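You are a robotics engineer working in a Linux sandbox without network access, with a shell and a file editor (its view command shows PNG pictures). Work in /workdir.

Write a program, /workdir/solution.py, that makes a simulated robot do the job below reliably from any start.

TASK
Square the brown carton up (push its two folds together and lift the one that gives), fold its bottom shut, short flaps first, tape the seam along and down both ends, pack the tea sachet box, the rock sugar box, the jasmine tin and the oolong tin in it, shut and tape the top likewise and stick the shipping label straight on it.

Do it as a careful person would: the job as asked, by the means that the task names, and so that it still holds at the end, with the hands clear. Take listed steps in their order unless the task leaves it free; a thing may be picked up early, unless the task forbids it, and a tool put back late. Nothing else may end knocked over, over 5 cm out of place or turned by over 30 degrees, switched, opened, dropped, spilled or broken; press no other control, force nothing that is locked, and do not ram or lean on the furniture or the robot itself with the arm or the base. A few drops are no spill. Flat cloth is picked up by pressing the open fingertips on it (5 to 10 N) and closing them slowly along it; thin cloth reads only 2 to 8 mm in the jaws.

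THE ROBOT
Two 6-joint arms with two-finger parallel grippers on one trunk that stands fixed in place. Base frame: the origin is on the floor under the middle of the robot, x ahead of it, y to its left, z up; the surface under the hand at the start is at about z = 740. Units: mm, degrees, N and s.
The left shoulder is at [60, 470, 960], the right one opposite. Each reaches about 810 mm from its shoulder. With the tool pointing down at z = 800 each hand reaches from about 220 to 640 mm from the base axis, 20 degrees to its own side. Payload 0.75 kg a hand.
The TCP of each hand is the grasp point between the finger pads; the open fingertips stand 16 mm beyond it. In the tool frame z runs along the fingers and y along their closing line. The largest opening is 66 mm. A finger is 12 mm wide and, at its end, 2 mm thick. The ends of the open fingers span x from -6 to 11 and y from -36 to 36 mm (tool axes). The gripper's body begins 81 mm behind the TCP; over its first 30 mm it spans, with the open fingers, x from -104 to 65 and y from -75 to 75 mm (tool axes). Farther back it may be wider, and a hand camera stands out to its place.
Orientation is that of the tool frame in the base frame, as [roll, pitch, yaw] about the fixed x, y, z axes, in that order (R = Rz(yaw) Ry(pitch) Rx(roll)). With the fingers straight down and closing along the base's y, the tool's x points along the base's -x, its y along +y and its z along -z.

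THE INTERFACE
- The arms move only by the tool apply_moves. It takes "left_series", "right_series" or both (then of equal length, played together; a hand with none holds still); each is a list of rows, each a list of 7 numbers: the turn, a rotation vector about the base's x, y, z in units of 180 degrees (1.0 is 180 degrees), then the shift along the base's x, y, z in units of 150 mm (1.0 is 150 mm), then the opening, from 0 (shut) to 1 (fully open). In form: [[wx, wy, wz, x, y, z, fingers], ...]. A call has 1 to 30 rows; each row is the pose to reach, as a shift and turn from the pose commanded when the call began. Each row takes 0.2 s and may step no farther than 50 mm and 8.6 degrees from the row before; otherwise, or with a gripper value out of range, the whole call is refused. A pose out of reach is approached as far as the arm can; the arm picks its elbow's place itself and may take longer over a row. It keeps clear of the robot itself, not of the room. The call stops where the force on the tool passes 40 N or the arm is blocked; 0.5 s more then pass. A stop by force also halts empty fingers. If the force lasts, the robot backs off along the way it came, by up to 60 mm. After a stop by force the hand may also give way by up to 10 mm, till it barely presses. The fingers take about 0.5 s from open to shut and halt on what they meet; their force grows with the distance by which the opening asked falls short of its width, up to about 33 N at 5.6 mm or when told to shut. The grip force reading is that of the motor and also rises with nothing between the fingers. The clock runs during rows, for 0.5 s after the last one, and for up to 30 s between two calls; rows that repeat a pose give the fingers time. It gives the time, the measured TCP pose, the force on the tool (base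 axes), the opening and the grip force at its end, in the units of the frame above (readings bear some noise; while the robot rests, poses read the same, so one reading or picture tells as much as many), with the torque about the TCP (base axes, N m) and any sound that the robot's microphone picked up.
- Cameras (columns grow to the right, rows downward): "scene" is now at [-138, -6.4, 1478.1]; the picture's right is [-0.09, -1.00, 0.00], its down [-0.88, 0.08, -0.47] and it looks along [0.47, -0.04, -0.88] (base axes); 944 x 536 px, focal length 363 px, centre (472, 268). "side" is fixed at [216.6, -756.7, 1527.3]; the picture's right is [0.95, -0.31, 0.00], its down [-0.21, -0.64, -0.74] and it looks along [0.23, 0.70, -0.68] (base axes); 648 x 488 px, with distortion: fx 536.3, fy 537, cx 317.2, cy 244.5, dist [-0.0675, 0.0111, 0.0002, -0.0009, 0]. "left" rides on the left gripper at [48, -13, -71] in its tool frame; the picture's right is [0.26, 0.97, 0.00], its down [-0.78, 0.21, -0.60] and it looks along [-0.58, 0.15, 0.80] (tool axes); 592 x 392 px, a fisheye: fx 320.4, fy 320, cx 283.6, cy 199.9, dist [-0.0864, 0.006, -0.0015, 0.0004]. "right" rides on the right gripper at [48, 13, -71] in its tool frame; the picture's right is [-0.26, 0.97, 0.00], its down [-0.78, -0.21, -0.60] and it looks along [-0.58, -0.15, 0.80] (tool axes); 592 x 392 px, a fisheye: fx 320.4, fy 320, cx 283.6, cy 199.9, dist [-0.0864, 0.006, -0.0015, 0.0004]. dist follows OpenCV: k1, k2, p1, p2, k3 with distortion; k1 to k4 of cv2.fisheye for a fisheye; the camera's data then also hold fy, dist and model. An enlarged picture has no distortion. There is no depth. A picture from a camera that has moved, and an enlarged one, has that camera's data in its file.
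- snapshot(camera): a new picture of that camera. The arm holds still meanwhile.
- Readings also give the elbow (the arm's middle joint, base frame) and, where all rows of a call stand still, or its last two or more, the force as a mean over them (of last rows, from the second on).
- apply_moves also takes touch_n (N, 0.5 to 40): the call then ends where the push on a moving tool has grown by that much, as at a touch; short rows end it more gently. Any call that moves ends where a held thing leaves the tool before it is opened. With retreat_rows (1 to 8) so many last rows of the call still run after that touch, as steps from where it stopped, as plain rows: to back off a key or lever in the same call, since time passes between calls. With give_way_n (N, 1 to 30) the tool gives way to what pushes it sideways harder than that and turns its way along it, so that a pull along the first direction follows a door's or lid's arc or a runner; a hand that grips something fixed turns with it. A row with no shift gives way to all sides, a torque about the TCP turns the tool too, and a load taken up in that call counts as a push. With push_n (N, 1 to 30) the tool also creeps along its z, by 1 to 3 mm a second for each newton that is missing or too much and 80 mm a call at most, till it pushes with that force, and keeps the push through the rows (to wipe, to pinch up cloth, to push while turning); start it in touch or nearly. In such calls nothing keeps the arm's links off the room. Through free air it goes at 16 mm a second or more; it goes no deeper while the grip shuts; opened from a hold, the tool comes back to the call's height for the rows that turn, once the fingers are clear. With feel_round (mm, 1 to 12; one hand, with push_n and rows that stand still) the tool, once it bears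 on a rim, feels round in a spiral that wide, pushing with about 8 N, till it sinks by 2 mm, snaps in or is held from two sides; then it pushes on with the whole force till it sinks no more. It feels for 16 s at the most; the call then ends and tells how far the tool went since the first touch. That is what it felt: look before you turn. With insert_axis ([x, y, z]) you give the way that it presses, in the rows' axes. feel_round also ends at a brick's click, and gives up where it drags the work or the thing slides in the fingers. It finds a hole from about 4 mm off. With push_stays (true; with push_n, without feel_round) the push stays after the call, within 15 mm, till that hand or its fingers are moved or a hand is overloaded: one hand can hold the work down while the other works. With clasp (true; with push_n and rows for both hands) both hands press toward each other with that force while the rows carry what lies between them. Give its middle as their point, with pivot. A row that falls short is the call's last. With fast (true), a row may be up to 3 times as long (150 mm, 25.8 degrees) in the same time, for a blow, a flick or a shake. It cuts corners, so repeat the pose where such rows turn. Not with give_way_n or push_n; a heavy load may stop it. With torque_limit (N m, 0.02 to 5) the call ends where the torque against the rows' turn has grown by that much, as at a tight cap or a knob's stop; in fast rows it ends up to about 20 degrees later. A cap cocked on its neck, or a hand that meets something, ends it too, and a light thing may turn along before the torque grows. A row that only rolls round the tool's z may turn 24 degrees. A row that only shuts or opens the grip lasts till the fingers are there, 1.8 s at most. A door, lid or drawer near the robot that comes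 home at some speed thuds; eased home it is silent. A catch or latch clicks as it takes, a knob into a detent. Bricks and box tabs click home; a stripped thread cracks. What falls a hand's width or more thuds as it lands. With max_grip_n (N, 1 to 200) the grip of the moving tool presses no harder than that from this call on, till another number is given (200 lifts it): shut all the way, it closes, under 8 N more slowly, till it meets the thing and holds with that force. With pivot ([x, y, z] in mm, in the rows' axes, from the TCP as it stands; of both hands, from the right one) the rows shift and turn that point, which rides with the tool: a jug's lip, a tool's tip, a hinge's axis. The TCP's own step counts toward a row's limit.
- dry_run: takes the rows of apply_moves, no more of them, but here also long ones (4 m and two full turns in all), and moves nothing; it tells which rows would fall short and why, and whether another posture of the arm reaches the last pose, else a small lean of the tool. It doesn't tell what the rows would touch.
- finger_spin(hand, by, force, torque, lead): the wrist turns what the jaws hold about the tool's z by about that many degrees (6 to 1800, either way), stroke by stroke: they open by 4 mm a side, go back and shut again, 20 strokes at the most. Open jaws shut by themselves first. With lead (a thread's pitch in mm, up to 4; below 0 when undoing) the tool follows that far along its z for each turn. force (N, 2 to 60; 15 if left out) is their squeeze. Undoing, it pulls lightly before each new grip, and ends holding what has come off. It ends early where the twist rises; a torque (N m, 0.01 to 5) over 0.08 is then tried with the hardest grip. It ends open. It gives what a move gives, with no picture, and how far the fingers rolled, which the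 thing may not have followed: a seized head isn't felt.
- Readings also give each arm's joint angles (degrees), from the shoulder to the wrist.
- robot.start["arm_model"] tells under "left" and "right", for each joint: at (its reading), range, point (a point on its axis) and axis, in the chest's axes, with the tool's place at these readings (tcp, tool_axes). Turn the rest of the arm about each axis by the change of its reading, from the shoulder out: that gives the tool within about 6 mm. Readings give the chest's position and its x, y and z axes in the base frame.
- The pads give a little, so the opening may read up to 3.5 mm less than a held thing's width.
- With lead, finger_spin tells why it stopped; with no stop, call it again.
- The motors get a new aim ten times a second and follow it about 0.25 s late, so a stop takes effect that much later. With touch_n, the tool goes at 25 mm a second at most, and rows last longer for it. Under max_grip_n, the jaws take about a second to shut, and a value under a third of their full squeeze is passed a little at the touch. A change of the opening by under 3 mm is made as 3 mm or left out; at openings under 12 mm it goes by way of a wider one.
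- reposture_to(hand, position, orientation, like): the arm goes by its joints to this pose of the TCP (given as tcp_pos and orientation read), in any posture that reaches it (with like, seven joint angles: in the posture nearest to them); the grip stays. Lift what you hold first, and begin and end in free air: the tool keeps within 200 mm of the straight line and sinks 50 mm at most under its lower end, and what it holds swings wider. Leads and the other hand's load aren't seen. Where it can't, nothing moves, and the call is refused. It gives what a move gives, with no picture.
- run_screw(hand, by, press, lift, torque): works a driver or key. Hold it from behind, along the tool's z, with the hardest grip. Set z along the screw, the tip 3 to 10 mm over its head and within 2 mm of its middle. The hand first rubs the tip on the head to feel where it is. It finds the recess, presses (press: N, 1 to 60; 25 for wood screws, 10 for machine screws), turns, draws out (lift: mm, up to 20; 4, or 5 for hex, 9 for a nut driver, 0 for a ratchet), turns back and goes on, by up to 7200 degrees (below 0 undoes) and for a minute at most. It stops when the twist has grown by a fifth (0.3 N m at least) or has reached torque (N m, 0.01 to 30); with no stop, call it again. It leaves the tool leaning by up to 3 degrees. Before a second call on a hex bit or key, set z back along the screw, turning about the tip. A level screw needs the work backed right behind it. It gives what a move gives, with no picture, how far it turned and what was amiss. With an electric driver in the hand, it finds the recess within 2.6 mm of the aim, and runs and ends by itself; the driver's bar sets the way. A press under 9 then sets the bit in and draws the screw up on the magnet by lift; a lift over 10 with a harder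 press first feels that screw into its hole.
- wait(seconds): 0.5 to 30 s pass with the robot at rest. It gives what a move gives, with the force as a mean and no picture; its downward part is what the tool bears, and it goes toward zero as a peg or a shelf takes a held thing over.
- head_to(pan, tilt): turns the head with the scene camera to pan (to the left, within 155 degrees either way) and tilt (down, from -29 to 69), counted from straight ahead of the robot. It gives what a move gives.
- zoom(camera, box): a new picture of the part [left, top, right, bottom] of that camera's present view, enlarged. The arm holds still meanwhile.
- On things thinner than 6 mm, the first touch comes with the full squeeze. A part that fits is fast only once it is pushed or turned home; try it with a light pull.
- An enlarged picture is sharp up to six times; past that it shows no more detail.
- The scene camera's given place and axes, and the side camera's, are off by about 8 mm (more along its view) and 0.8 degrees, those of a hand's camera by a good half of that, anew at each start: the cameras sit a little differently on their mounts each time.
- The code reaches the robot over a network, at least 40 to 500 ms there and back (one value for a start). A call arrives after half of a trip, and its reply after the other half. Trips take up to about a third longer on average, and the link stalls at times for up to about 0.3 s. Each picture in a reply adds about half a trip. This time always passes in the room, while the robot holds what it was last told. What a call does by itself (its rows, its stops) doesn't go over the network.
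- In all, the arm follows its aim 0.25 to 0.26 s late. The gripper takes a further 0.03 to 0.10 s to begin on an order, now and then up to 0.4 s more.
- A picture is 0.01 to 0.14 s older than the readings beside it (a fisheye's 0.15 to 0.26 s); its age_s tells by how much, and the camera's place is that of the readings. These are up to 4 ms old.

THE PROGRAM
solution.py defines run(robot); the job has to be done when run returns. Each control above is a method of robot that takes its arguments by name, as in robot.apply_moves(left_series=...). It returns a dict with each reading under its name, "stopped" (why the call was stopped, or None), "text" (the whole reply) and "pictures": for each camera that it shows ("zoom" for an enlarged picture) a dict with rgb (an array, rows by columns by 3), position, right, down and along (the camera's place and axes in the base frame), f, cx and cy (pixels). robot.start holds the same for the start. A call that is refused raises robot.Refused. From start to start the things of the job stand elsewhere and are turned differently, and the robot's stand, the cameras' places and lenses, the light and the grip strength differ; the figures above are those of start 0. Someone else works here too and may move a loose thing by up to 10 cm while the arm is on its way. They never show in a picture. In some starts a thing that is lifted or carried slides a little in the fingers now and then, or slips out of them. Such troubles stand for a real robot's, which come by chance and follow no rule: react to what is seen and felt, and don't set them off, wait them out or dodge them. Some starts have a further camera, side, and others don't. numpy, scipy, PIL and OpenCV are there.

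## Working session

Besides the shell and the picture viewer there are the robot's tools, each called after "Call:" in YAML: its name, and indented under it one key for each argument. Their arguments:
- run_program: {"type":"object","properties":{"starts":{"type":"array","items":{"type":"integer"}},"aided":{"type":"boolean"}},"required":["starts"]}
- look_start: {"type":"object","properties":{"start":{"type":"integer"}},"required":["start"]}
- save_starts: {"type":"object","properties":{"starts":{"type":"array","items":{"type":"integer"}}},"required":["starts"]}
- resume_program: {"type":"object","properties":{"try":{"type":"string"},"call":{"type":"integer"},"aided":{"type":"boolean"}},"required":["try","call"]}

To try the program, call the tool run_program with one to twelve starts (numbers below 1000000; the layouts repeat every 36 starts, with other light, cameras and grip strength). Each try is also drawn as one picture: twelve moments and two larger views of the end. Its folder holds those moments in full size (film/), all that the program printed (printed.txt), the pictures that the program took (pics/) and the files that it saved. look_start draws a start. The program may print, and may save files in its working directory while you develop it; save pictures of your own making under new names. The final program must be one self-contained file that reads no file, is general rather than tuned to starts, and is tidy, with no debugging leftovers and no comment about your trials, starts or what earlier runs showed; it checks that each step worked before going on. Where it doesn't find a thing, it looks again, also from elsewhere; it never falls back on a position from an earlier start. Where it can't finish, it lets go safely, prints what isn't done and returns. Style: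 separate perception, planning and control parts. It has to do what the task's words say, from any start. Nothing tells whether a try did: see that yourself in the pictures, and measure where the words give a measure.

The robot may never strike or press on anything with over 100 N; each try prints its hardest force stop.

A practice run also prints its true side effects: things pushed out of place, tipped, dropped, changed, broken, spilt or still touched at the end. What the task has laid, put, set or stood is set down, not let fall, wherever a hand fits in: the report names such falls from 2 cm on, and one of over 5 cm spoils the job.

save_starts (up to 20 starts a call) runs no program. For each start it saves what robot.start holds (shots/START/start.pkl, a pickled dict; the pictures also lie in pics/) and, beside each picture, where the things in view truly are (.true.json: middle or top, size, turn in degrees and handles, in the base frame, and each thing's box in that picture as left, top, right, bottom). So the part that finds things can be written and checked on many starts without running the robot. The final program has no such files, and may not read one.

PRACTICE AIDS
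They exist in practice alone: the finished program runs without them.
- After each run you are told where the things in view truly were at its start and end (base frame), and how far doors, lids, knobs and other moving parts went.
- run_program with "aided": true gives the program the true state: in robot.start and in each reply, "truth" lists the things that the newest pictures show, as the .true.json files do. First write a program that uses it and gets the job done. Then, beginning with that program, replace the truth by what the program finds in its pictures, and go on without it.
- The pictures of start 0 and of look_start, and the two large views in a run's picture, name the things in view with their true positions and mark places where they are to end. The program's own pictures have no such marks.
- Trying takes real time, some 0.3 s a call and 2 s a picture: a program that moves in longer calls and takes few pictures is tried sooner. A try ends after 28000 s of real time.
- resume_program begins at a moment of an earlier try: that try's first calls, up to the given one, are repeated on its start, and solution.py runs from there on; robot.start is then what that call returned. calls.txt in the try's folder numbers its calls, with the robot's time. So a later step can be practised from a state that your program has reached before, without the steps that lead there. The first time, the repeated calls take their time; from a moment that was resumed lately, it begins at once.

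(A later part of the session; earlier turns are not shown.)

Call:
run_program:
  starts: [0,2,3,4,6,15,21,26,29,30,31,34]
  aided: true

```text
start 0: the program ran to its end; ended at 2340 s after 884 calls; force stops 0; side effects: parcel is still touched; picture: runs/098_start0/film.png
truly, at the start (base frame, mm): brown carton middle [457.0, -105.0, 742.0], turned -92.0 degrees; tea sachet box middle [507.0, 210.0, 761.0], turned 70.0 degrees; brown carton inside top [412.0, -104.0, 818.0], turned -92.0 degrees; rock sugar box middle [637.0, 204.0, 758.0], turned 159.0 degrees; jasmine tin middle [385.0, 105.0, 761.0], turned -63.0 degrees; oolong tin middle [354.0, 281.0, 761.0], turned 170.0 degrees; shipping label middle [585.0, -450.0, 815.0], turned -90.0 degrees; brown carton back bottom flap middle [363.0, -252.0, 751.0], turned to 0.0 degrees (shut 90.0, open 0.0); brown carton back wall middle [452.0, -255.0, 751.0], turned to 178.0 degrees (shut 90.0, open 0.0); brown carton right bottom flap middle [366.0, -288.0, 744.0], turned to -0.0 degrees (shut 90.0, open 0.0); brown carton front bottom flap middle [368.0, -103.0, 742.0], turned to 0.0 degrees (shut 90.0, open 0.0); brown carton right wall middle [451.0, -290.0, 744.0], turned to 2.0 degrees (shut 90.0, open 0.0); brown carton left bottom flap middle [373.0, -68.0, 748.0], turned to 0.0 degrees (shut 90.0, open 0.0); brown carton left wall middle [458.0, -70.0, 748.0], turned to 2.0 degrees (shut 90.0, open 0.0); brown carton back top flap middle [541.0, -258.0, 751.0], turned to 0.0 degrees (shut 90.0, open 0.0); brown carton right top flap middle [536.0, -293.0, 744.0], turned to -0.0 degrees (shut 90.0, open 0.0)
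truly, at the end (base frame, mm): brown carton middle [210.0, -99.0, 862.0], turned -71.0 degrees; tea sachet box middle [505.0, 364.0, 761.0], turned 69.0 degrees; brown carton inside top [282.0, -75.0, 909.0], turned -71.0 degrees; rock sugar box middle [501.0, 245.0, 758.0], turned -170.0 degrees; jasmine tin middle [325.0, 389.0, 761.0], turned -64.0 degrees; oolong tin middle [416.0, 393.0, 761.0], turned -165.0 degrees; shipping label middle [585.0, -450.0, 815.0], turned -90.0 degrees; brown carton right bottom flap middle [312.0, -169.0, 949.0], turned to -0.0 degrees (shut 90.0, open 0.0); brown carton right wall middle [314.0, -169.0, 864.0], turned to 99.6 degrees (shut 90.0, open 0.0); brown carton front bottom flap middle [208.0, -100.0, 951.0], turned to 0.0 degrees (shut 90.0, open 0.0)
truly, parts that move: brown carton back bottom flap turns from 90 (shut) to 0 (open) degrees: 0 at the start, -0.8 to 0 on the way, -0.3 at the end; brown carton back wall turns from 90 (shut) to 0 (open) degrees: 178 at the start, 45 to 178 on the way, 80.3 at the end; brown carton right bottom flap turns from 90 (shut) to 0 (open) degrees: -0 at the start, -0.1 to 1.5 on the way, -0 at the end; brown carton front bottom flap turns from 90 (shut) to 0 (open) degrees: 0 at the start, 0 to 0.2 on the way, 0 at the end; brown carton right wall turns from 90 (shut) to 0 (open) degrees: 2 at the start, 2 to 135 on the way, 99.6 at the end; brown carton left bottom flap turns from 90 (shut) to 0 (open) degrees: 0 at the start, -0.1 to 2.1 on the way, 1.5 at the end; brown carton left wall turns from 90 (shut) to 0 (open) degrees: 2 at the start, 2 to 135 on the way, 99.7 at the end; brown carton back top flap turns from 90 (shut) to 0 (open) degrees: 0 at the start, -0.8 to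 0.3 on the way, -0.5 at the end

start 2: the program ran to its end; ended at 1671 s after 759 calls; force stops 0; side effects: parcel gun is still touched; picture: runs/098_start2/film.png
truly, at the start (base frame, mm): brown carton middle [279.0, -59.0, 742.0], turned -69.0 degrees; tea sachet box middle [480.0, 49.0, 761.0], turned -122.0 degrees; brown carton inside top [237.0, -75.0, 818.0], turned -69.0 degrees; rock sugar box middle [542.0, -88.0, 758.0], turned 2.0 degrees; jasmine tin middle [501.0, 194.0, 761.0], turned 99.0 degrees; oolong tin middle [365.0, 197.0, 761.0], turned 12.0 degrees; shipping label middle [482.0, -483.0, 815.0], turned -97.0 degrees; brown carton back wall middle [333.0, -199.0, 751.0], turned to 178.0 degrees (shut 90.0, open 0.0); brown carton back top flap middle [416.0, -167.0, 751.0], turned to 0.0 degrees (shut 90.0, open 0.0); brown carton back bottom flap middle [250.0, -231.0, 751.0], turned to 0.0 degrees (shut 90.0, open 0.0); brown carton front top flap middle [362.0, -27.0, 742.0], turned to 0.0 degrees (shut 90.0, open 0.0); brown carton left wall middle [267.0, -26.0, 748.0], turned to 2.0 degrees (shut 90.0, open 0.0); brown carton left top flap middle [346.0, 4.0, 748.0], turned to 0.0 degrees (shut 90.0, open 0.0); brown carton front bottom flap middle [196.0, -91.0, 742.0], turned to 0.0 degrees (shut 90.0, open 0.0); brown carton left bottom flap middle [187.0, -56.0, 748.0], turned to 0.0 degrees (shut 90.0, open 0.0); label feeder middle [508.0, -487.0, 777.0], turned -97.0 degrees
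truly, at the end (base frame, mm): brown carton middle [289.0, 132.0, 866.0], turned -1.0 degrees; tea sachet box middle [484.0, 258.0, 761.0], turned 175.0 degrees; brown carton inside top [290.0, 209.0, 911.0], turned -1.0 degrees; rock sugar box middle [334.0, 347.0, 758.0], turned 1.0 degrees; jasmine tin middle [542.0, 342.0, 761.0], turned 101.0 degrees; oolong tin middle [452.0, 346.0, 761.0], turned 24.0 degrees; shipping label middle [482.0, -483.0, 815.0], turned -97.0 degrees; red tape gun middle [186.0, 88.0, 976.0], turned -44.0 degrees; brown carton left bottom flap middle [217.0, 210.0, 913.0], turned to 90.6 degrees (shut 90.0, open 0.0); brown carton left wall middle [179.0, 211.0, 866.0], turned to 89.6 degrees (shut 90.0, open 0.0); brown carton front bottom flap middle [290.0, 170.0, 917.0], turned to 90.3 degrees (shut 90.0, open 0.0); brown carton back bottom flap middle [292.0, 248.0, 917.0], turned to 90.1 degrees (shut 90.0, open 0.0); brown carton left top flap middle [179.0, 211.0, 782.0], turned to 0.9 degrees (shut 90.0, open 0.0); brown carton right bottom flap middle [364.0, 208.0, 913.0], turned to 90.9 degrees (shut 90.0, open 0.0); brown carton back wall middle [293.0, 286.0, 866.0], turned to 90.4 degrees (shut 90.0, open 0.0); brown carton front top flap middle [289.0, 134.0, 778.0], turned to 2.8 degrees (shut 90.0, open 0.0)
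truly, parts that move: brown carton back wall turns from 90 (shut) to 0 (open) degrees: 178 at the start, 45 to 178 on the way, 90.4 at the end; brown carton back top flap turns from 90 (shut) to 0 (open) degrees: 0 at the start, -0.2 to 3.7 on the way, 0.7 at the end; brown carton back bottom flap turns from 90 (shut) to 0 (open) degrees: 0 at the start, -1.5 to 90.7 on the way, 90.1 at the end; brown carton front top flap turns from 90 (shut) to 0 (open) degrees: 0 at the start, -0.8 to 15.5 on the way, 2.8 at the end; brown carton left wall turns from 90 (shut) to 0 (open) degrees: 2 at the start, 2 to 135 on the way, 89.6 at the end; brown carton left top flap turns from 90 (shut) to 0 (open) degrees: 0 at the start, 0 to 0.9 on the way, 0.9 at the end; brown carton front bottom flap turns from 90 (shut) to 0 (open) degrees: 0 at the start, -1.5 to 90.6 on the way, 90.3 at the end; brown carton left bottom flap turns from 90 (shut) to 0 (open) degrees: 0 at the start, -1 to 154.1 on the way, 90.6 at the end

start 3: the program ran to its end; ended at 783 s after 376 calls; force stops 1, the hardest at 43 N; side effects: none; picture: runs/098_start3/film.png
truly, at the start (base frame, mm): brown carton middle [384.0, 23.0, 742.0], turned -109.0 degrees; tea sachet box middle [399.0, 291.0, 761.0], turned 100.0 degrees; brown carton inside top [342.0, 38.0, 818.0], turned -109.0 degrees; rock sugar box middle [520.0, 213.0, 758.0], turned -178.0 degrees; jasmine tin middle [311.0, 281.0, 761.0], turned 99.0 degrees; oolong tin middle [509.0, 311.0, 761.0], turned 68.0 degrees; shipping label middle [448.0, -278.0, 815.0], turned -106.0 degrees; brown carton back wall middle [336.0, -119.0, 751.0], turned to 178.0 degrees (shut 90.0, open 0.0); brown carton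 left wall middle [395.0, 57.0, 748.0], turned to 2.0 degrees (shut 90.0, open 0.0); brown carton back bottom flap middle [251.0, -90.0, 751.0], turned to 0.0 degrees (shut 90.0, open 0.0); brown carton front bottom flap middle [300.0, 52.0, 742.0], turned to 0.0 degrees (shut 90.0, open 0.0); brown carton back top flap middle [420.0, -147.0, 751.0], turned to 0.0 degrees (shut 90.0, open 0.0); brown carton left bottom flap middle [315.0, 84.0, 748.0], turned to 0.0 degrees (shut 90.0, open 0.0); brown carton right wall middle [324.0, -152.0, 744.0], turned to 2.0 degrees (shut 90.0, open 0.0); brown carton front top flap middle [468.0, -5.0, 742.0], turned to 0.0 degrees (shut 90.0, open 0.0); brown carton left top flap middle [476.0, 29.0, 748.0], turned to 0.0 degrees (shut 90.0, open 0.0)
truly, at the end (base frame, mm): brown carton middle [372.0, 7.0, 742.0], turned -106.0 degrees; tea sachet box middle [425.0, 404.0, 761.0], turned 71.0 degrees; brown carton inside top [330.0, 20.0, 818.0], turned -106.0 degrees; rock sugar box middle [520.0, 213.0, 758.0], turned -178.0 degrees; jasmine tin middle [334.0, 404.0, 761.0], turned 101.0 degrees; oolong tin middle [509.0, 311.0, 761.0], turned 68.0 degrees; shipping label middle [448.0, -278.0, 815.0], turned -106.0 degrees; brown carton right wall middle [320.0, -170.0, 744.0], turned to 2.0 degrees (shut 90.0, open 0.0); brown carton right bottom flap middle [239.0, -146.0, 744.0], turned to 0.0 degrees (shut 90.0, open 0.0); brown carton back wall middle [330.0, -137.0, 751.0], turned to 178.0 degrees (shut 90.0, open 0.0); brown carton right top flap middle [402.0, -194.0, 744.0], turned to 0.0 degrees (shut 90.0, open 0.0); brown carton back bottom flap middle [245.0, -112.0, 751.0], turned to 0.0 degrees (shut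 90.0, open 0.0); brown carton left wall middle [382.0, 41.0, 748.0], turned to 2.0 degrees (shut 90.0, open 0.0); brown carton back top flap middle [416.0, -161.0, 751.0], turned to 0.2 degrees (shut 90.0, open 0.0); brown carton left top flap middle [464.0, 17.0, 748.0], turned to 0.0 degrees (shut 90.0, open 0.0); label feeder middle [473.0, -285.0, 777.0], turned -106.0 degrees
truly, parts that move: brown carton back wall turns from 90 (shut) to 0 (open) degrees: 178 at the start, 178 to 178 on the way, 178 at the end; brown carton left wall turns from 90 (shut) to 0 (open) degrees: 2 at the start, 2 to 2 on the way, 2 at the end; brown carton back bottom flap turns from 90 (shut) to 0 (open) degrees: 0 at the start, 0 to 0 on the way, 0 at the end; brown carton front bottom flap turns from 90 (shut) to 0 (open) degrees: 0 at the start, 0 to 0 on the way, 0 at the end; brown carton back top flap turns from 90 (shut) to 0 (open) degrees: 0 at the start, 0 to 0.2 on the way, 0.2 at the end; brown carton left bottom flap turns from 90 (shut) to 0 (open) degrees: 0 at the start, 0 to 0.4 on the way, 0.3 at the end; brown carton right wall turns from 90 (shut) to 0 (open) degrees: 2 at the start, 2 to 2 on the way, 2 at the end; brown carton front top flap turns from 90 (shut) to 0 (open) degrees: 0 at the start, 0 to 0.1 on the way, 0.1 at the end

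start 4: the program ran to its end; ended at 647 s after 323 calls; force stops 3, the hardest at 42 N; side effects: none; picture: runs/098_start4/film.png
truly, at the start (base frame, mm): brown carton middle [360.0, 25.0, 742.0], turned -89.0 degrees; tea sachet box middle [623.0, 143.0, 761.0], turned -83.0 degrees; brown carton inside top [316.0, 24.0, 818.0], turned -89.0 degrees; rock sugar box middle [571.0, 311.0, 758.0], turned 105.0 degrees; jasmine tin middle [484.0, 193.0, 761.0], turned 46.0 degrees; oolong tin middle [406.0, 300.0, 761.0], turned -106.0 degrees; shipping label middle [635.0, -334.0, 815.0], turned -75.0 degrees; brown carton back wall middle [363.0, -125.0, 751.0], turned to 178.0 degrees (shut 90.0, open 0.0); brown carton back bottom flap middle [274.0, -126.0, 751.0], turned to 0.0 degrees (shut 90.0, open 0.0); brown carton back top flap middle [451.0, -124.0, 751.0], turned to 0.0 degrees (shut 90.0, open 0.0); brown carton front bottom flap middle [272.0, 23.0, 742.0], turned to 0.0 degrees (shut 90.0, open 0.0); brown carton left top flap middle [445.0, 61.0, 748.0], turned to 0.0 degrees (shut 90.0, open 0.0); brown carton left wall middle [360.0, 60.0, 748.0], turned to 2.0 degrees (shut 90.0, open 0.0); brown carton left bottom flap middle [275.0, 59.0, 748.0], turned to 0.0 degrees (shut 90.0, open 0.0); brown carton front top flap middle [449.0, 26.0, 742.0], turned to 0.0 degrees (shut 90.0, open 0.0)
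truly, at the end (base frame, mm): brown carton middle [363.0, 44.0, 742.0], turned -89.0 degrees; tea sachet box middle [471.0, 479.0, 761.0], turned -24.0 degrees; brown carton inside top [318.0, 43.0, 818.0], turned -89.0 degrees; rock sugar box middle [571.0, 311.0, 758.0], turned 105.0 degrees; jasmine tin middle [335.0, 410.0, 761.0], turned 46.0 degrees; oolong tin middle [422.0, 404.0, 761.0], turned -106.0 degrees; shipping label middle [635.0, -334.0, 815.0], turned -75.0 degrees; brown carton left wall middle [362.0, 79.0, 748.0], turned to 2.0 degrees (shut 90.0, open 0.0); brown carton right wall middle [366.0, -141.0, 744.0], turned to 2.0 degrees (shut 90.0, open 0.0); brown carton left top flap middle [447.0, 81.0, 748.0], turned to 0.0 degrees (shut 90.0, open 0.0); brown carton right top flap middle [451.0, -140.0, 744.0], turned to -0.0 degrees (shut 90.0, open 0.0); brown carton left bottom flap middle [277.0, 78.0, 748.0], turned to 0.0 degrees (shut 90.0, open 0.0); brown carton back wall middle [365.0, -106.0, 751.0], turned to 178.0 degrees (shut 90.0, open 0.0); brown carton right bottom flap middle [281.0, -142.0, 744.0], turned to -0.0 degrees (shut 90.0, open 0.0); brown carton back top flap middle [454.0, -104.0, 751.0], turned to 0.0 degrees (shut 90.0, open 0.0); brown carton back bottom flap middle [276.0, -107.0, 751.0], turned to 0.0 degrees (shut 90.0, open 0.0)
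truly, parts that move: brown carton back wall turns from 90 (shut) to 0 (open) degrees: 178 at the start, 178 to 178 on the way, 178 at the end; brown carton back bottom flap turns from 90 (shut) to 0 (open) degrees: 0 at the start, 0 to 0 on the way, 0 at the end; brown carton back top flap turns from 90 (shut) to 0 (open) degrees: 0 at the start, 0 to 0 on the way, 0 at the end; brown carton front bottom flap turns from 90 (shut) to 0 (open) degrees: 0 at the start, 0 to 0 on the way, 0 at the end; brown carton left top flap turns from 90 (shut) to 0 (open) degrees: 0 at the start, 0 to 0 on the way, 0 at the end; brown carton left wall turns from 90 (shut) to 0 (open) degrees: 2 at the start, 2 to 2 on the way, 2 at the end; brown carton left bottom flap turns from 90 (shut) to 0 (open) degrees: 0 at the start, 0 to 0 on the way, 0 at the end; brown carton front top flap turns from 90 (shut) to 0 (open) degrees: 0 at the start, 0 to 0 on the way, 0 at the end

start 6: the program ran to its end; ended at 2732 s after 1038 calls; force stops 0; side effects: none; picture: runs/098_start6/film.png
truly, at the start (base frame, mm): brown carton middle [348.0, -47.0, 742.0], turned 16.0 degrees; tea sachet box middle [321.0, 210.0, 761.0], turned 5.0 degrees; brown carton inside top [360.0, -90.0, 818.0], turned 16.0 degrees; rock sugar box middle [332.0, 321.0, 758.0], turned 31.0 degrees; jasmine tin middle [370.0, 457.0, 761.0], turned 113.0 degrees; oolong tin middle [467.0, 441.0, 761.0], turned -136.0 degrees; shipping label middle [568.0, -291.0, 815.0], turned -86.0 degrees; brown carton left wall middle [314.0, -57.0, 748.0], turned to 2.0 degrees (shut 90.0, open 0.0); brown carton left top flap middle [291.0, 25.0, 748.0], turned to 0.0 degrees (shut 90.0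, open 0.0); brown carton front top flap middle [324.0, 38.0, 742.0], turned to 0.0 degrees (shut 90.0, open 0.0); brown carton left bottom flap middle [337.0, -138.0, 748.0], turned to 0.0 degrees (shut 90.0, open 0.0); brown carton front bottom flap middle [372.0, -133.0, 742.0], turned to 0.0 degrees (shut 90.0, open 0.0); brown carton back wall middle [492.0, -6.0, 751.0], turned to 178.0 degrees (shut 90.0, open 0.0); brown carton back top flap middle [468.0, 79.0, 751.0], turned to 0.0 degrees (shut 90.0, open 0.0); brown carton back bottom flap middle [517.0, -92.0, 751.0], turned to 0.0 degrees (shut 90.0, open 0.0)
truly, at the end (base frame, mm): brown carton middle [393.0, 63.0, 792.0], turned -38.0 degrees; tea sachet box middle [409.0, -49.0, 768.0], turned -123.0 degrees; brown carton inside top [346.0, 3.0, 748.0], turned -38.0 degrees; rock sugar box middle [288.0, 44.0, 765.0], turned -129.0 degrees; jasmine tin middle [333.0, -31.0, 764.0], turned 77.0 degrees; oolong tin middle [363.0, 23.0, 764.0], turned 6.0 degrees; shipping label middle [323.0, -24.0, 845.0], turned 53.0 degrees; red tape gun middle [513.0, -471.0, 769.0], turned -9.0 degrees
truly, parts that move: brown carton left wall turns from 90 (shut) to 0 (open) degrees: 2 at the start, 2 to 135 on the way, 88 at the end; brown carton left top flap turns from 90 (shut) to 0 (open) degrees: 0 at the start, 0 to 111.6 on the way, 89.9 at the end; brown carton front top flap turns from 90 (shut) to 0 (open) degrees: 0 at the start, -40.2 to 90.4 on the way, 90.1 at the end; brown carton left bottom flap turns from 90 (shut) to 0 (open) degrees: 0 at the start, -0.4 to 157.2 on the way, 89.7 at the end; brown carton front bottom flap turns from 90 (shut) to 0 (open) degrees: 0 at the start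, -0.4 to 90.5 on the way, 90 at the end; brown carton back wall turns from 90 (shut) to 0 (open) degrees: 178 at the start, 45 to 178 on the way, 92 at the end; brown carton back top flap turns from 90 (shut) to 0 (open) degrees: 0 at the start, -44 to 90.3 on the way, 90.2 at the end; brown carton back bottom flap turns from 90 (shut) to 0 (open) degrees: 0 at the start, -0.8 to 90.4 on the way, 90 at the end

start 15: the program ran to its end; ended at 1870 s after 788 calls; force stops 0; side effects: parcel is still touched; picture: runs/098_start15/film.png
truly, at the start (base frame, mm): tea sachet box middle [474.0, 162.0, 761.0], turned -95.0 degrees; brown carton inside top [440.0, -49.0, 818.0], turned -99.0 degrees; rock sugar box middle [649.0, 109.0, 758.0], turned -165.0 degrees; jasmine tin middle [330.0, 143.0, 761.0], turned -42.0 degrees; oolong tin middle [399.0, 297.0, 761.0], turned -85.0 degrees; shipping label middle [667.0, -355.0, 815.0], turned -87.0 degrees; brown carton back bottom flap middle [374.0, -190.0, 751.0], turned to 0.0 degrees (shut 90.0, open 0.0); brown carton front bottom flap middle [397.0, -42.0, 742.0], turned to 0.0 degrees (shut 90.0, open 0.0); brown carton left bottom flap middle [406.0, -8.0, 748.0], turned to 0.0 degrees (shut 90.0, open 0.0); brown carton right bottom flap middle [373.0, -226.0, 744.0], turned to -0.0 degrees (shut 90.0, open 0.0); brown carton back wall middle [462.0, -204.0, 751.0], turned to 178.0 degrees (shut 90.0, open 0.0); brown carton left wall middle [490.0, -21.0, 748.0], turned to 2.0 degrees (shut 90.0, open 0.0); brown carton right wall middle [457.0, -238.0, 744.0], turned to 2.0 degrees (shut 90.0, open 0.0); brown carton back top flap middle [550.0, -217.0, 751.0], turned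 to 0.0 degrees (shut 90.0, open 0.0); brown carton left top flap middle [574.0, -33.0, 748.0], turned to 0.0 degrees (shut 90.0, open 0.0); brown carton front top flap middle [572.0, -69.0, 742.0], turned to 0.0 degrees (shut 90.0, open 0.0)
truly, at the end (base frame, mm): brown carton middle [210.0, -97.0, 862.0], turned -71.0 degrees; tea sachet box middle [336.0, 416.0, 761.0], turned -93.0 degrees; brown carton inside top [281.0, -72.0, 909.0], turned -71.0 degrees; rock sugar box middle [518.0, 400.0, 758.0], turned -76.0 degrees; jasmine tin middle [454.0, 311.0, 761.0], turned -45.0 degrees; oolong tin middle [428.0, 398.0, 761.0], turned -78.0 degrees; shipping label middle [667.0, -355.0, 815.0], turned -87.0 degrees; brown carton right bottom flap middle [311.0, -167.0, 950.0], turned to 0.4 degrees (shut 90.0, open 0.0); brown carton right wall middle [314.0, -166.0, 865.0], turned to 99.4 degrees (shut 90.0, open 0.0); brown carton front bottom flap middle [207.0, -97.0, 951.0], turned to 0.1 degrees (shut 90.0, open 0.0)
truly, parts that move: brown carton back bottom flap turns from 90 (shut) to 0 (open) degrees: 0 at the start, -1.2 to 0 on the way, -0.5 at the end; brown carton front bottom flap turns from 90 (shut) to 0 (open) degrees: 0 at the start, 0 to 0.3 on the way, 0.1 at the end; brown carton left bottom flap turns from 90 (shut) to 0 (open) degrees: 0 at the start, -0.9 to 3.6 on the way, 1.1 at the end; brown carton right bottom flap turns from 90 (shut) to 0 (open) degrees: -0 at the start, -0.1 to 1 on the way, 0.4 at the end; brown carton back wall turns from 90 (shut) to 0 (open) degrees: 178 at the start, 45 to 178 on the way, 80.5 at the end; brown carton left wall turns from 90 (shut) to 0 (open) degrees: 2 at the start, 2 to 135.1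 on the way, 99.5 at the end; brown carton right wall turns from 90 (shut) to 0 (open) degrees: 2 at the start, 2 to 135.1 on the way, 99.4 at the end; brown carton back top flap turns from 90 (shut) to 0 (open) degrees: 0 at the start, -0.9 to 1.7 on the way, -0.5 at the end

start 21: the program ran to its end; ended at 698 s after 322 calls; force stops 0; side effects: parcel is still touched; picture: runs/098_start21/film.png
truly, at the start (base frame, mm): tea sachet box middle [569.0, 299.0, 761.0], turned -128.0 degrees; brown carton inside top [462.0, 28.0, 818.0], turned -110.0 degrees; rock sugar box middle [678.0, 236.0, 758.0], turned -75.0 degrees; jasmine tin middle [384.0, 192.0, 761.0], turned -130.0 degrees; oolong tin middle [404.0, 360.0, 761.0], turned -65.0 degrees; shipping label middle [716.0, -330.0, 815.0], turned -61.0 degrees; brown carton back bottom flap middle [369.0, -97.0, 751.0], turned to 0.0 degrees (shut 90.0, open 0.0); brown carton right bottom flap middle [361.0, -132.0, 744.0], turned to -0.0 degrees (shut 90.0, open 0.0); brown carton back wall middle [453.0, -128.0, 751.0], turned to 178.0 degrees (shut 90.0, open 0.0); brown carton front bottom flap middle [420.0, 43.0, 742.0], turned to 0.0 degrees (shut 90.0, open 0.0); brown carton right wall middle [441.0, -161.0, 744.0], turned to 2.0 degrees (shut 90.0, open 0.0); brown carton left bottom flap middle [436.0, 75.0, 748.0], turned to 0.0 degrees (shut 90.0, open 0.0); brown carton left wall middle [516.0, 46.0, 748.0], turned to 2.0 degrees (shut 90.0, open 0.0); brown carton back top flap middle [536.0, -158.0, 751.0], turned to 0.0 degrees (shut 90.0, open 0.0); brown carton right top flap middle [521.0, -190.0, 744.0], turned to -0.0 degrees (shut 90.0, open 0.0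); brown carton front top flap middle [587.0, -17.0, 742.0], turned to 0.0 degrees (shut 90.0, open 0.0)
truly, at the end (base frame, mm): brown carton middle [181.0, -6.0, 830.0], turned -88.0 degrees; tea sachet box middle [569.0, 299.0, 761.0], turned -128.0 degrees; brown carton inside top [240.0, -4.0, 896.0], turned -88.0 degrees; rock sugar box middle [477.0, 332.0, 758.0], turned 40.0 degrees; jasmine tin middle [370.0, 464.0, 761.0], turned -114.0 degrees; oolong tin middle [431.0, 407.0, 761.0], turned -70.0 degrees; shipping label middle [716.0, -330.0, 815.0], turned -61.0 degrees; brown carton right bottom flap middle [231.0, -121.0, 936.0], turned to -0.0 degrees (shut 90.0, open 0.0); brown carton left bottom flap middle [224.0, 103.0, 933.0], turned to -0.9 degrees (shut 90.0, open 0.0)
truly, parts that move: brown carton back bottom flap turns from 90 (shut) to 0 (open) degrees: 0 at the start, -1.4 to 0 on the way, -1.4 at the end; brown carton right bottom flap turns from 90 (shut) to 0 (open) degrees: -0 at the start, -1.6 to -0 on the way, -0 at the end; brown carton back wall turns from 90 (shut) to 0 (open) degrees: 178 at the start, 45 to 178 on the way, 94.3 at the end; brown carton front bottom flap turns from 90 (shut) to 0 (open) degrees: 0 at the start, -0.2 to 0.2 on the way, 0.2 at the end; brown carton right wall turns from 90 (shut) to 0 (open) degrees: 2 at the start, 2 to 135 on the way, 85.7 at the end; brown carton left bottom flap turns from 90 (shut) to 0 (open) degrees: 0 at the start, -1 to 2.4 on the way, -0.9 at the end; brown carton left wall turns from 90 (shut) to 0 (open) degrees: 2 at the start, 2 to 135 on the way, 85.7 at the end; brown carton back top flap turns from 90 (shut) to 0 (open) degrees: 0 at the start, 0 to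 1.4 on the way, 1.4 at the end

start 26: the program ran to its end; ended at 1254 s after 480 calls; force stops 0; side effects: parcel gun is still touched; picture: runs/098_start26/film.png
truly, at the start (base frame, mm): brown carton middle [345.0, 80.0, 742.0], turned -65.0 degrees; tea sachet box middle [445.0, 314.0, 761.0], turned -71.0 degrees; brown carton inside top [304.0, 62.0, 818.0], turned -65.0 degrees; rock sugar box middle [531.0, 443.0, 758.0], turned -151.0 degrees; jasmine tin middle [317.0, 262.0, 761.0], turned 91.0 degrees; oolong tin middle [326.0, 470.0, 761.0], turned -143.0 degrees; shipping label middle [585.0, -196.0, 815.0], turned -84.0 degrees; brown carton front bottom flap middle [264.0, 43.0, 742.0], turned to 0.0 degrees (shut 90.0, open 0.0); brown carton left bottom flap middle [253.0, 76.0, 748.0], turned to 0.0 degrees (shut 90.0, open 0.0); brown carton left wall middle [330.0, 112.0, 748.0], turned to 2.0 degrees (shut 90.0, open 0.0); brown carton back bottom flap middle [328.0, -93.0, 751.0], turned to 0.0 degrees (shut 90.0, open 0.0); brown carton back wall middle [408.0, -55.0, 751.0], turned to 178.0 degrees (shut 90.0, open 0.0); brown carton left top flap middle [407.0, 148.0, 748.0], turned to 0.0 degrees (shut 90.0, open 0.0); brown carton front top flap middle [425.0, 118.0, 742.0], turned to 0.0 degrees (shut 90.0, open 0.0); brown carton back top flap middle [489.0, -18.0, 751.0], turned to 0.0 degrees (shut 90.0, open 0.0); label feeder middle [610.0, -193.0, 777.0], turned -84.0 degrees
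truly, at the end (base frame, mm): brown carton middle [289.0, -39.0, 866.0], turned -42.0 degrees; tea sachet box middle [445.0, 314.0, 761.0], turned -71.0 degrees; brown carton inside top [340.0, 18.0, 911.0], turned -42.0 degrees; rock sugar box middle [531.0, 443.0, 758.0], turned -151.0 degrees; jasmine tin middle [397.0, 419.0, 761.0], turned 87.0 degrees; oolong tin middle [326.0, 470.0, 761.0], turned -143.0 degrees; shipping label middle [585.0, -196.0, 815.0], turned -84.0 degrees; red tape gun middle [465.0, -80.0, 1090.0], turned 51.0 degrees; brown carton right bottom flap middle [399.0, -33.0, 911.0], turned to 93.5 degrees (shut 90.0, open 0.0); brown carton front bottom flap middle [309.0, -16.0, 940.0], turned to 53.3 degrees (shut 90.0, open 0.0); brown carton back bottom flap middle [372.0, 43.0, 929.0], turned to 71.9 degrees (shut 90.0, open 0.0); brown carton right wall middle [426.0, -60.0, 866.0], turned to 87.4 degrees (shut 90.0, open 0.0); brown carton left bottom flap middle [287.0, 64.0, 910.0], turned to 95.1 degrees (shut 90.0, open 0.0); brown carton back wall middle [397.0, 70.0, 866.0], turned to 92.6 degrees (shut 90.0, open 0.0); brown carton right top flap middle [426.0, -60.0, 782.0], turned to 0.0 degrees (shut 90.0, open 0.0); brown carton left wall middle [260.0, 91.0, 866.0], turned to 87.4 degrees (shut 90.0, open 0.0)
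truly, parts that move: brown carton front bottom flap turns from 90 (shut) to 0 (open) degrees: 0 at the start, 0 to 90.5 on the way, 53.3 at the end; brown carton left bottom flap turns from 90 (shut) to 0 (open) degrees: 0 at the start, 0 to 157.6 on the way, 95.1 at the end; brown carton left wall turns from 90 (shut) to 0 (open) degrees: 2 at the start, 2 to 135 on the way, 87.4 at the end; brown carton back bottom flap turns from 90 (shut) to 0 (open) degrees: 0 at the start, 0 to 90.5 on the way, 71.9 at the end; brown carton back wall turns from 90 (shut) to 0 (open) degrees: 178 at the start, 45 to 178 on the way, 92.6 at the end; brown carton left top flap turns from 90 (shut) to 0 (open) degrees: 0 at the start, 0 to 0.3 on the way, 0.2 at the end; brown carton front top flap turns from 90 (shut) to 0 (open) degrees: 0 at the start, -0.7 to 1.5 on the way, -0.1 at the end; brown carton back top flap turns from 90 (shut) to 0 (open) degrees: 0 at the start, -0.1 to 2.6 on the way, 1.2 at the end

start 29: the program ran to its end; ended at 1776 s after 745 calls; force stops 0; side effects: parcel is still touched; picture: runs/098_start29/film.png
truly, at the start (base frame, mm): brown carton middle [444.0, -129.0, 742.0], turned -96.0 degrees; tea sachet box middle [389.0, 87.0, 761.0], turned -146.0 degrees; brown carton inside top [399.0, -125.0, 818.0], turned -96.0 degrees; rock sugar box middle [553.0, 164.0, 758.0], turned 23.0 degrees; jasmine tin middle [444.0, 252.0, 761.0], turned 171.0 degrees; oolong tin middle [328.0, 307.0, 761.0], turned 132.0 degrees; shipping label middle [711.0, -436.0, 815.0], turned -80.0 degrees; brown carton left bottom flap middle [363.0, -86.0, 748.0], turned to 0.0 degrees (shut 90.0, open 0.0); brown carton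 front bottom flap middle [355.0, -120.0, 742.0], turned to 0.0 degrees (shut 90.0, open 0.0); brown carton left wall middle [447.0, -94.0, 748.0], turned to 2.0 degrees (shut 90.0, open 0.0); brown carton back bottom flap middle [340.0, -269.0, 751.0], turned to 0.0 degrees (shut 90.0, open 0.0); brown carton back wall middle [428.0, -278.0, 751.0], turned to 178.0 degrees (shut 90.0, open 0.0); brown carton left top flap middle [532.0, -103.0, 748.0], turned to 0.0 degrees (shut 90.0, open 0.0); brown carton front top flap middle [532.0, -138.0, 742.0], turned to 0.0 degrees (shut 90.0, open 0.0); brown carton back top flap middle [517.0, -287.0, 751.0], turned to 0.0 degrees (shut 90.0, open 0.0)
truly, at the end (base frame, mm): brown carton middle [211.0, -104.0, 862.0], turned -71.0 degrees; tea sachet box middle [559.0, 278.0, 761.0], turned -147.0 degrees; brown carton inside top [282.0, -79.0, 909.0], turned -71.0 degrees; rock sugar box middle [501.0, 357.0, 758.0], turned 52.0 degrees; jasmine tin middle [444.0, 252.0, 761.0], turned 171.0 degrees; oolong tin middle [423.0, 403.0, 761.0], turned 121.0 degrees; shipping label middle [711.0, -436.0, 815.0], turned -80.0 degrees; brown carton right bottom flap middle [312.0, -174.0, 950.0], turned to -0.2 degrees (shut 90.0, open 0.0); brown carton right wall middle [315.0, -173.0, 865.0], turned to 99.1 degrees (shut 90.0, open 0.0); brown carton front bottom flap middle [208.0, -104.0, 951.0], turned to 0.0 degrees (shut 90.0, open 0.0)
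truly, parts that move: brown carton left bottom flap turns from 90 (shut) to 0 (open) degrees: 0 at the start, 0 to 1.6 on the way, 1.3 at the end; brown carton front bottom flap turns from 90 (shut) to 0 (open) degrees: 0 at the start, 0 to 0.2 on the way, 0 at the end; brown carton left wall turns from 90 (shut) to 0 (open) degrees: 2 at the start, 2 to 135 on the way, 99.3 at the end; brown carton back bottom flap turns from 90 (shut) to 0 (open) degrees: 0 at the start, -1.1 to 0 on the way, -0.5 at the end; brown carton back wall turns from 90 (shut) to 0 (open) degrees: 178 at the start, 45 to 178 on the way, 80.7 at the end; brown carton left top flap turns from 90 (shut) to 0 (open) degrees: 0 at the start, -0.4 to 0.3 on the way, 0.2 at the end; brown carton front top flap turns from 90 (shut) to 0 (open) degrees: 0 at the start, -1.5 to 0.1 on the way, -1.4 at the end; brown carton back top flap turns from 90 (shut) to 0 (open) degrees: 0 at the start, -0.9 to 1.6 on the way, -0.4 at the end

start 30: the program ran to its end; ended at 2115 s after 798 calls; force stops 0; side effects: none; picture: runs/098_start30/film.png
truly, at the start (base frame, mm): brown carton middle [332.0, -75.0, 742.0], turned -111.0 degrees; tea sachet box middle [244.0, 352.0, 761.0], turned 1.0 degrees; brown carton inside top [291.0, -60.0, 818.0], turned -111.0 degrees; rock sugar box middle [391.0, 357.0, 758.0], turned 131.0 degrees; jasmine tin middle [380.0, 185.0, 761.0], turned -141.0 degrees; oolong tin middle [282.0, 141.0, 761.0], turned 137.0 degrees; shipping label middle [484.0, -384.0, 815.0], turned -73.0 degrees; brown carton left wall middle [345.0, -43.0, 748.0], turned to 2.0 degrees (shut 90.0, open 0.0); brown carton left top flap middle [424.0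, -73.0, 748.0], turned to 0.0 degrees (shut 90.0, open 0.0); brown carton front top flap middle [415.0, -107.0, 742.0], turned to 0.0 degrees (shut 90.0, open 0.0); brown carton left bottom flap middle [265.0, -13.0, 748.0], turned to 0.0 degrees (shut 90.0, open 0.0); brown carton front bottom flap middle [249.0, -44.0, 742.0], turned to 0.0 degrees (shut 90.0, open 0.0); brown carton back wall middle [279.0, -216.0, 751.0], turned to 178.0 degrees (shut 90.0, open 0.0); brown carton back top flap middle [363.0, -247.0, 751.0], turned to 0.0 degrees (shut 90.0, open 0.0); brown carton back bottom flap middle [196.0, -184.0, 751.0], turned to 0.0 degrees (shut 90.0, open 0.0); leaflet middle [628.0, -62.0, 873.0], turned -100.0 degrees
truly, at the end (base frame, mm): brown carton middle [283.0, -76.0, 866.0], turned -40.0 degrees; tea sachet box middle [494.0, 318.0, 761.0], turned 31.0 degrees; brown carton inside top [332.0, -17.0, 911.0], turned -40.0 degrees; rock sugar box middle [431.0, 404.0, 758.0], turned 131.0 degrees; jasmine tin middle [504.0, 449.0, 761.0], turned -135.0 degrees; oolong tin middle [326.0, 388.0, 761.0], turned 129.0 degrees; shipping label middle [484.0, -384.0, 815.0], turned -73.0 degrees; brown carton right bottom flap middle [390.0, -65.0, 912.0], turned to 92.6 degrees (shut 90.0, open 0.0); brown carton right wall middle [419.0, -90.0, 866.0], turned to 89.1 degrees (shut 90.0, open 0.0); brown carton front bottom flap middle [308.0, -47.0, 917.0], turned to 90.4 degrees (shut 90.0, open 0.0); brown carton back bottom flap middle [359.0, 11.0, 917.0], turned to 90.4 degrees (shut 90.0, open 0.0); brown carton right top flap middle [419.0, -90.0, 782.0], turned to 0.0 degrees (shut 90.0, open 0.0); brown carton back wall middle [383.0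, 40.0, 866.0], turned to 90.9 degrees (shut 90.0, open 0.0); leaflet middle [629.0, -62.0, 873.0], turned -100.0 degrees; brown carton left bottom flap middle [276.0, 29.0, 911.0], turned to 92.6 degrees (shut 90.0, open 0.0); label feeder middle [509.0, -376.0, 777.0], turned -73.0 degrees
truly, parts that move: brown carton left wall turns from 90 (shut) to 0 (open) degrees: 2 at the start, 2 to 135 on the way, 89.1 at the end; brown carton left top flap turns from 90 (shut) to 0 (open) degrees: 0 at the start, 0 to 0 on the way, 0 at the end; brown carton front top flap turns from 90 (shut) to 0 (open) degrees: 0 at the start, -0.4 to 3.8 on the way, 0.9 at the end; brown carton left bottom flap turns from 90 (shut) to 0 (open) degrees: 0 at the start, 0 to 156.2 on the way, 92.6 at the end; brown carton front bottom flap turns from 90 (shut) to 0 (open) degrees: 0 at the start, -1.2 to 90.6 on the way, 90.4 at the end; brown carton back wall turns from 90 (shut) to 0 (open) degrees: 178 at the start, 45 to 178 on the way, 90.9 at the end; brown carton back top flap turns from 90 (shut) to 0 (open) degrees: 0 at the start, -1.6 to 1.6 on the way, 1.1 at the end; brown carton back bottom flap turns from 90 (shut) to 0 (open) degrees: 0 at the start, -1.1 to 90.5 on the way, 90.4 at the end

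start 31: the program ran to its end; ended at 825 s after 437 calls; force stops 0; side effects: none; picture: runs/098_start31/film.png
truly, at the start (base frame, mm): brown carton middle [386.0, -51.0, 742.0], turned -97.0 degrees; tea sachet box middle [402.0, 186.0, 761.0], turned 145.0 degrees; brown carton inside top [342.0, -46.0, 818.0], turned -97.0 degrees; rock sugar box middle [474.0, 331.0, 758.0], turned 97.0 degrees; jasmine tin middle [388.0, 337.0, 761.0], turned 116.0 degrees; oolong tin middle [539.0, 159.0, 761.0], turned 124.0 degrees; shipping label middle [653.0, -323.0, 815.0], turned -103.0 degrees; brown carton back bottom flap middle [280.0, -189.0, 751.0], turned to 0.0 degrees (shut 90.0, open 0.0); brown carton back wall middle [368.0, -200.0, 751.0], turned to 178.0 degrees (shut 90.0, open 0.0); brown carton front bottom flap middle [298.0, -40.0, 742.0], turned to 0.0 degrees (shut 90.0, open 0.0); brown carton left bottom flap middle [306.0, -6.0, 748.0], turned to 0.0 degrees (shut 90.0, open 0.0); brown carton left wall middle [390.0, -16.0, 748.0], turned to 2.0 degrees (shut 90.0, open 0.0); brown carton back top flap middle [456.0, -211.0, 751.0], turned to 0.0 degrees (shut 90.0, open 0.0); brown carton front top flap middle [474.0, -62.0, 742.0], turned to 0.0 degrees (shut 90.0, open 0.0); brown carton left top flap middle [475.0, -26.0, 748.0], turned to 0.0 degrees (shut 90.0, open 0.0); red tape gun middle [429.0, -392.0, 769.0], turned -9.0 degrees
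truly, at the end (base frame, mm): brown carton middle [390.0, 34.0, 742.0], turned -93.0 degrees; tea sachet box middle [498.0, 470.0, 761.0], turned 147.0 degrees; brown carton inside top [346.0, 36.0, 818.0], turned -93.0 degrees; rock sugar box middle [474.0, 331.0, 758.0], turned 97.0 degrees; jasmine tin middle [407.0, 427.0, 761.0], turned 128.0 degrees; oolong tin middle [332.0, 380.0, 761.0], turned 117.0 degrees; shipping label middle [653.0, -323.0, 815.0], turned -103.0 degrees; brown carton right wall middle [380.0, -151.0, 744.0], turned to 2.0 degrees (shut 90.0, open 0.0); red tape gun middle [429.0, -392.0, 769.0], turned -9.0 degrees; brown carton left wall middle [392.0, 69.0, 748.0], turned to 2.0 degrees (shut 90.0, open 0.0); brown carton right bottom flap middle [296.0, -147.0, 744.0], turned to 0.0 degrees (shut 90.0, open 0.0); brown carton left top flap middle [477.0, 64.0, 748.0], turned to 0.0 degrees (shut 90.0, open 0.0); brown carton right top flap middle [465.0, -156.0, 744.0], turned to 0.0 degrees (shut 90.0, open 0.0); brown carton back wall middle [382.0, -116.0, 751.0], turned to 178.0 degrees (shut 90.0, open 0.0); brown carton left bottom flap middle [307.0, 73.0, 748.0], turned to 0.0 degrees (shut 90.0, open 0.0); brown carton back bottom flap middle [294.0, -111.0, 751.0], turned to 0.0 degrees (shut 90.0, open 0.0)
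truly, parts that move: brown carton back bottom flap turns from 90 (shut) to 0 (open) degrees: 0 at the start, 0 to 0 on the way, 0 at the end; brown carton back wall turns from 90 (shut) to 0 (open) degrees: 178 at the start, 178 to 178 on the way, 178 at the end; brown carton front bottom flap turns from 90 (shut) to 0 (open) degrees: 0 at the start, 0 to 0 on the way, 0 at the end; brown carton left bottom flap turns from 90 (shut) to 0 (open) degrees: 0 at the start, 0 to 0 on the way, 0 at the end; brown carton left wall turns from 90 (shut) to 0 (open) degrees: 2 at the start, 2 to 2 on the way, 2 at the end; brown carton back top flap turns from 90 (shut) to 0 (open) degrees: 0 at the start, 0 to 0 on the way, 0 at the end; brown carton front top flap turns from 90 (shut) to 0 (open) degrees: 0 at the start, 0 to 0 on the way, 0 at the end; brown carton left top flap turns from 90 (shut) to 0 (open) degrees: 0 at the start, 0 to 0 on the way, 0 at the end

start 34: the program ran to its end; ended at 1695 s after 650 calls; force stops 0; side effects: parcel is still touched; picture: runs/098_start34/film.png
truly, at the start (base frame, mm): brown carton middle [437.0, -92.0, 742.0], turned -65.0 degrees; tea sachet box middle [598.0, 114.0, 761.0], turned 116.0 degrees; brown carton inside top [397.0, -111.0, 818.0], turned -65.0 degrees; rock sugar box middle [542.0, 265.0, 758.0], turned 83.0 degrees; jasmine tin middle [363.0, 166.0, 761.0], turned -115.0 degrees; oolong tin middle [478.0, 107.0, 761.0], turned 171.0 degrees; shipping label middle [597.0, -367.0, 815.0], turned -115.0 degrees; brown carton left bottom flap middle [346.0, -96.0, 748.0], turned to 0.0 degrees (shut 90.0, open 0.0); brown carton front bottom flap middle [357.0, -129.0,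 742.0], turned to 0.0 degrees (shut 90.0, open 0.0); brown carton left wall middle [423.0, -60.0, 748.0], turned to 2.0 degrees (shut 90.0, open 0.0); brown carton back bottom flap middle [420.0, -265.0, 751.0], turned to 0.0 degrees (shut 90.0, open 0.0); brown carton back wall middle [501.0, -228.0, 751.0], turned to 178.0 degrees (shut 90.0, open 0.0); brown carton right bottom flap middle [439.0, -295.0, 744.0], turned to -0.0 degrees (shut 90.0, open 0.0); brown carton left top flap middle [500.0, -24.0, 748.0], turned to 0.0 degrees (shut 90.0, open 0.0); brown carton front top flap middle [518.0, -54.0, 742.0], turned to 0.0 degrees (shut 90.0, open 0.0); brown carton back top flap middle [581.0, -190.0, 751.0], turned to 0.0 degrees (shut 90.0, open 0.0)
truly, at the end (base frame, mm): brown carton middle [208.0, -102.0, 862.0], turned -72.0 degrees; tea sachet box middle [326.0, 425.0, 761.0], turned 85.0 degrees; brown carton inside top [280.0, -79.0, 909.0], turned -72.0 degrees; rock sugar box middle [542.0, 265.0, 758.0], turned 83.0 degrees; jasmine tin middle [418.0, 405.0, 761.0], turned -109.0 degrees; oolong tin middle [465.0, 330.0, 761.0], turned -174.0 degrees; shipping label middle [597.0, -367.0, 815.0], turned -115.0 degrees; brown carton right bottom flap middle [308.0, -174.0, 950.0], turned to 0.2 degrees (shut 90.0, open 0.0); brown carton right wall middle [312.0, -173.0, 865.0], turned to 99.3 degrees (shut 90.0, open 0.0); brown carton front bottom flap middle [205.0, -103.0, 950.0], turned to 0.0 degrees (shut 90.0, open 0.0)
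truly, parts that move: brown carton left bottom flap turns from 90 (shut) to 0 (open) degrees: 0 at the start, -0.3 to 2.6 on the way, 0.2 at the end; brown carton front bottom flap turns from 90 (shut) to 0 (open) degrees: 0 at the start, 0 to 0.1 on the way, 0 at the end; brown carton left wall turns from 90 (shut) to 0 (open) degrees: 2 at the start, 2 to 135 on the way, 99.5 at the end; brown carton back bottom flap turns from 90 (shut) to 0 (open) degrees: 0 at the start, -1.8 to 0 on the way, -0.5 at the end; brown carton back wall turns from 90 (shut) to 0 (open) degrees: 178 at the start, 45 to 178 on the way, 80.5 at the end; brown carton right bottom flap turns from 90 (shut) to 0 (open) degrees: -0 at the start, -0 to 3.6 on the way, 0.2 at the end; brown carton left top flap turns from 90 (shut) to 0 (open) degrees: 0 at the start, 0 to 0 on the way, -0 at the end; brown carton front top flap turns from 90 (shut) to 0 (open) degrees: 0 at the start, -1.5 to 0.3 on the way, -1.3 at the end
```

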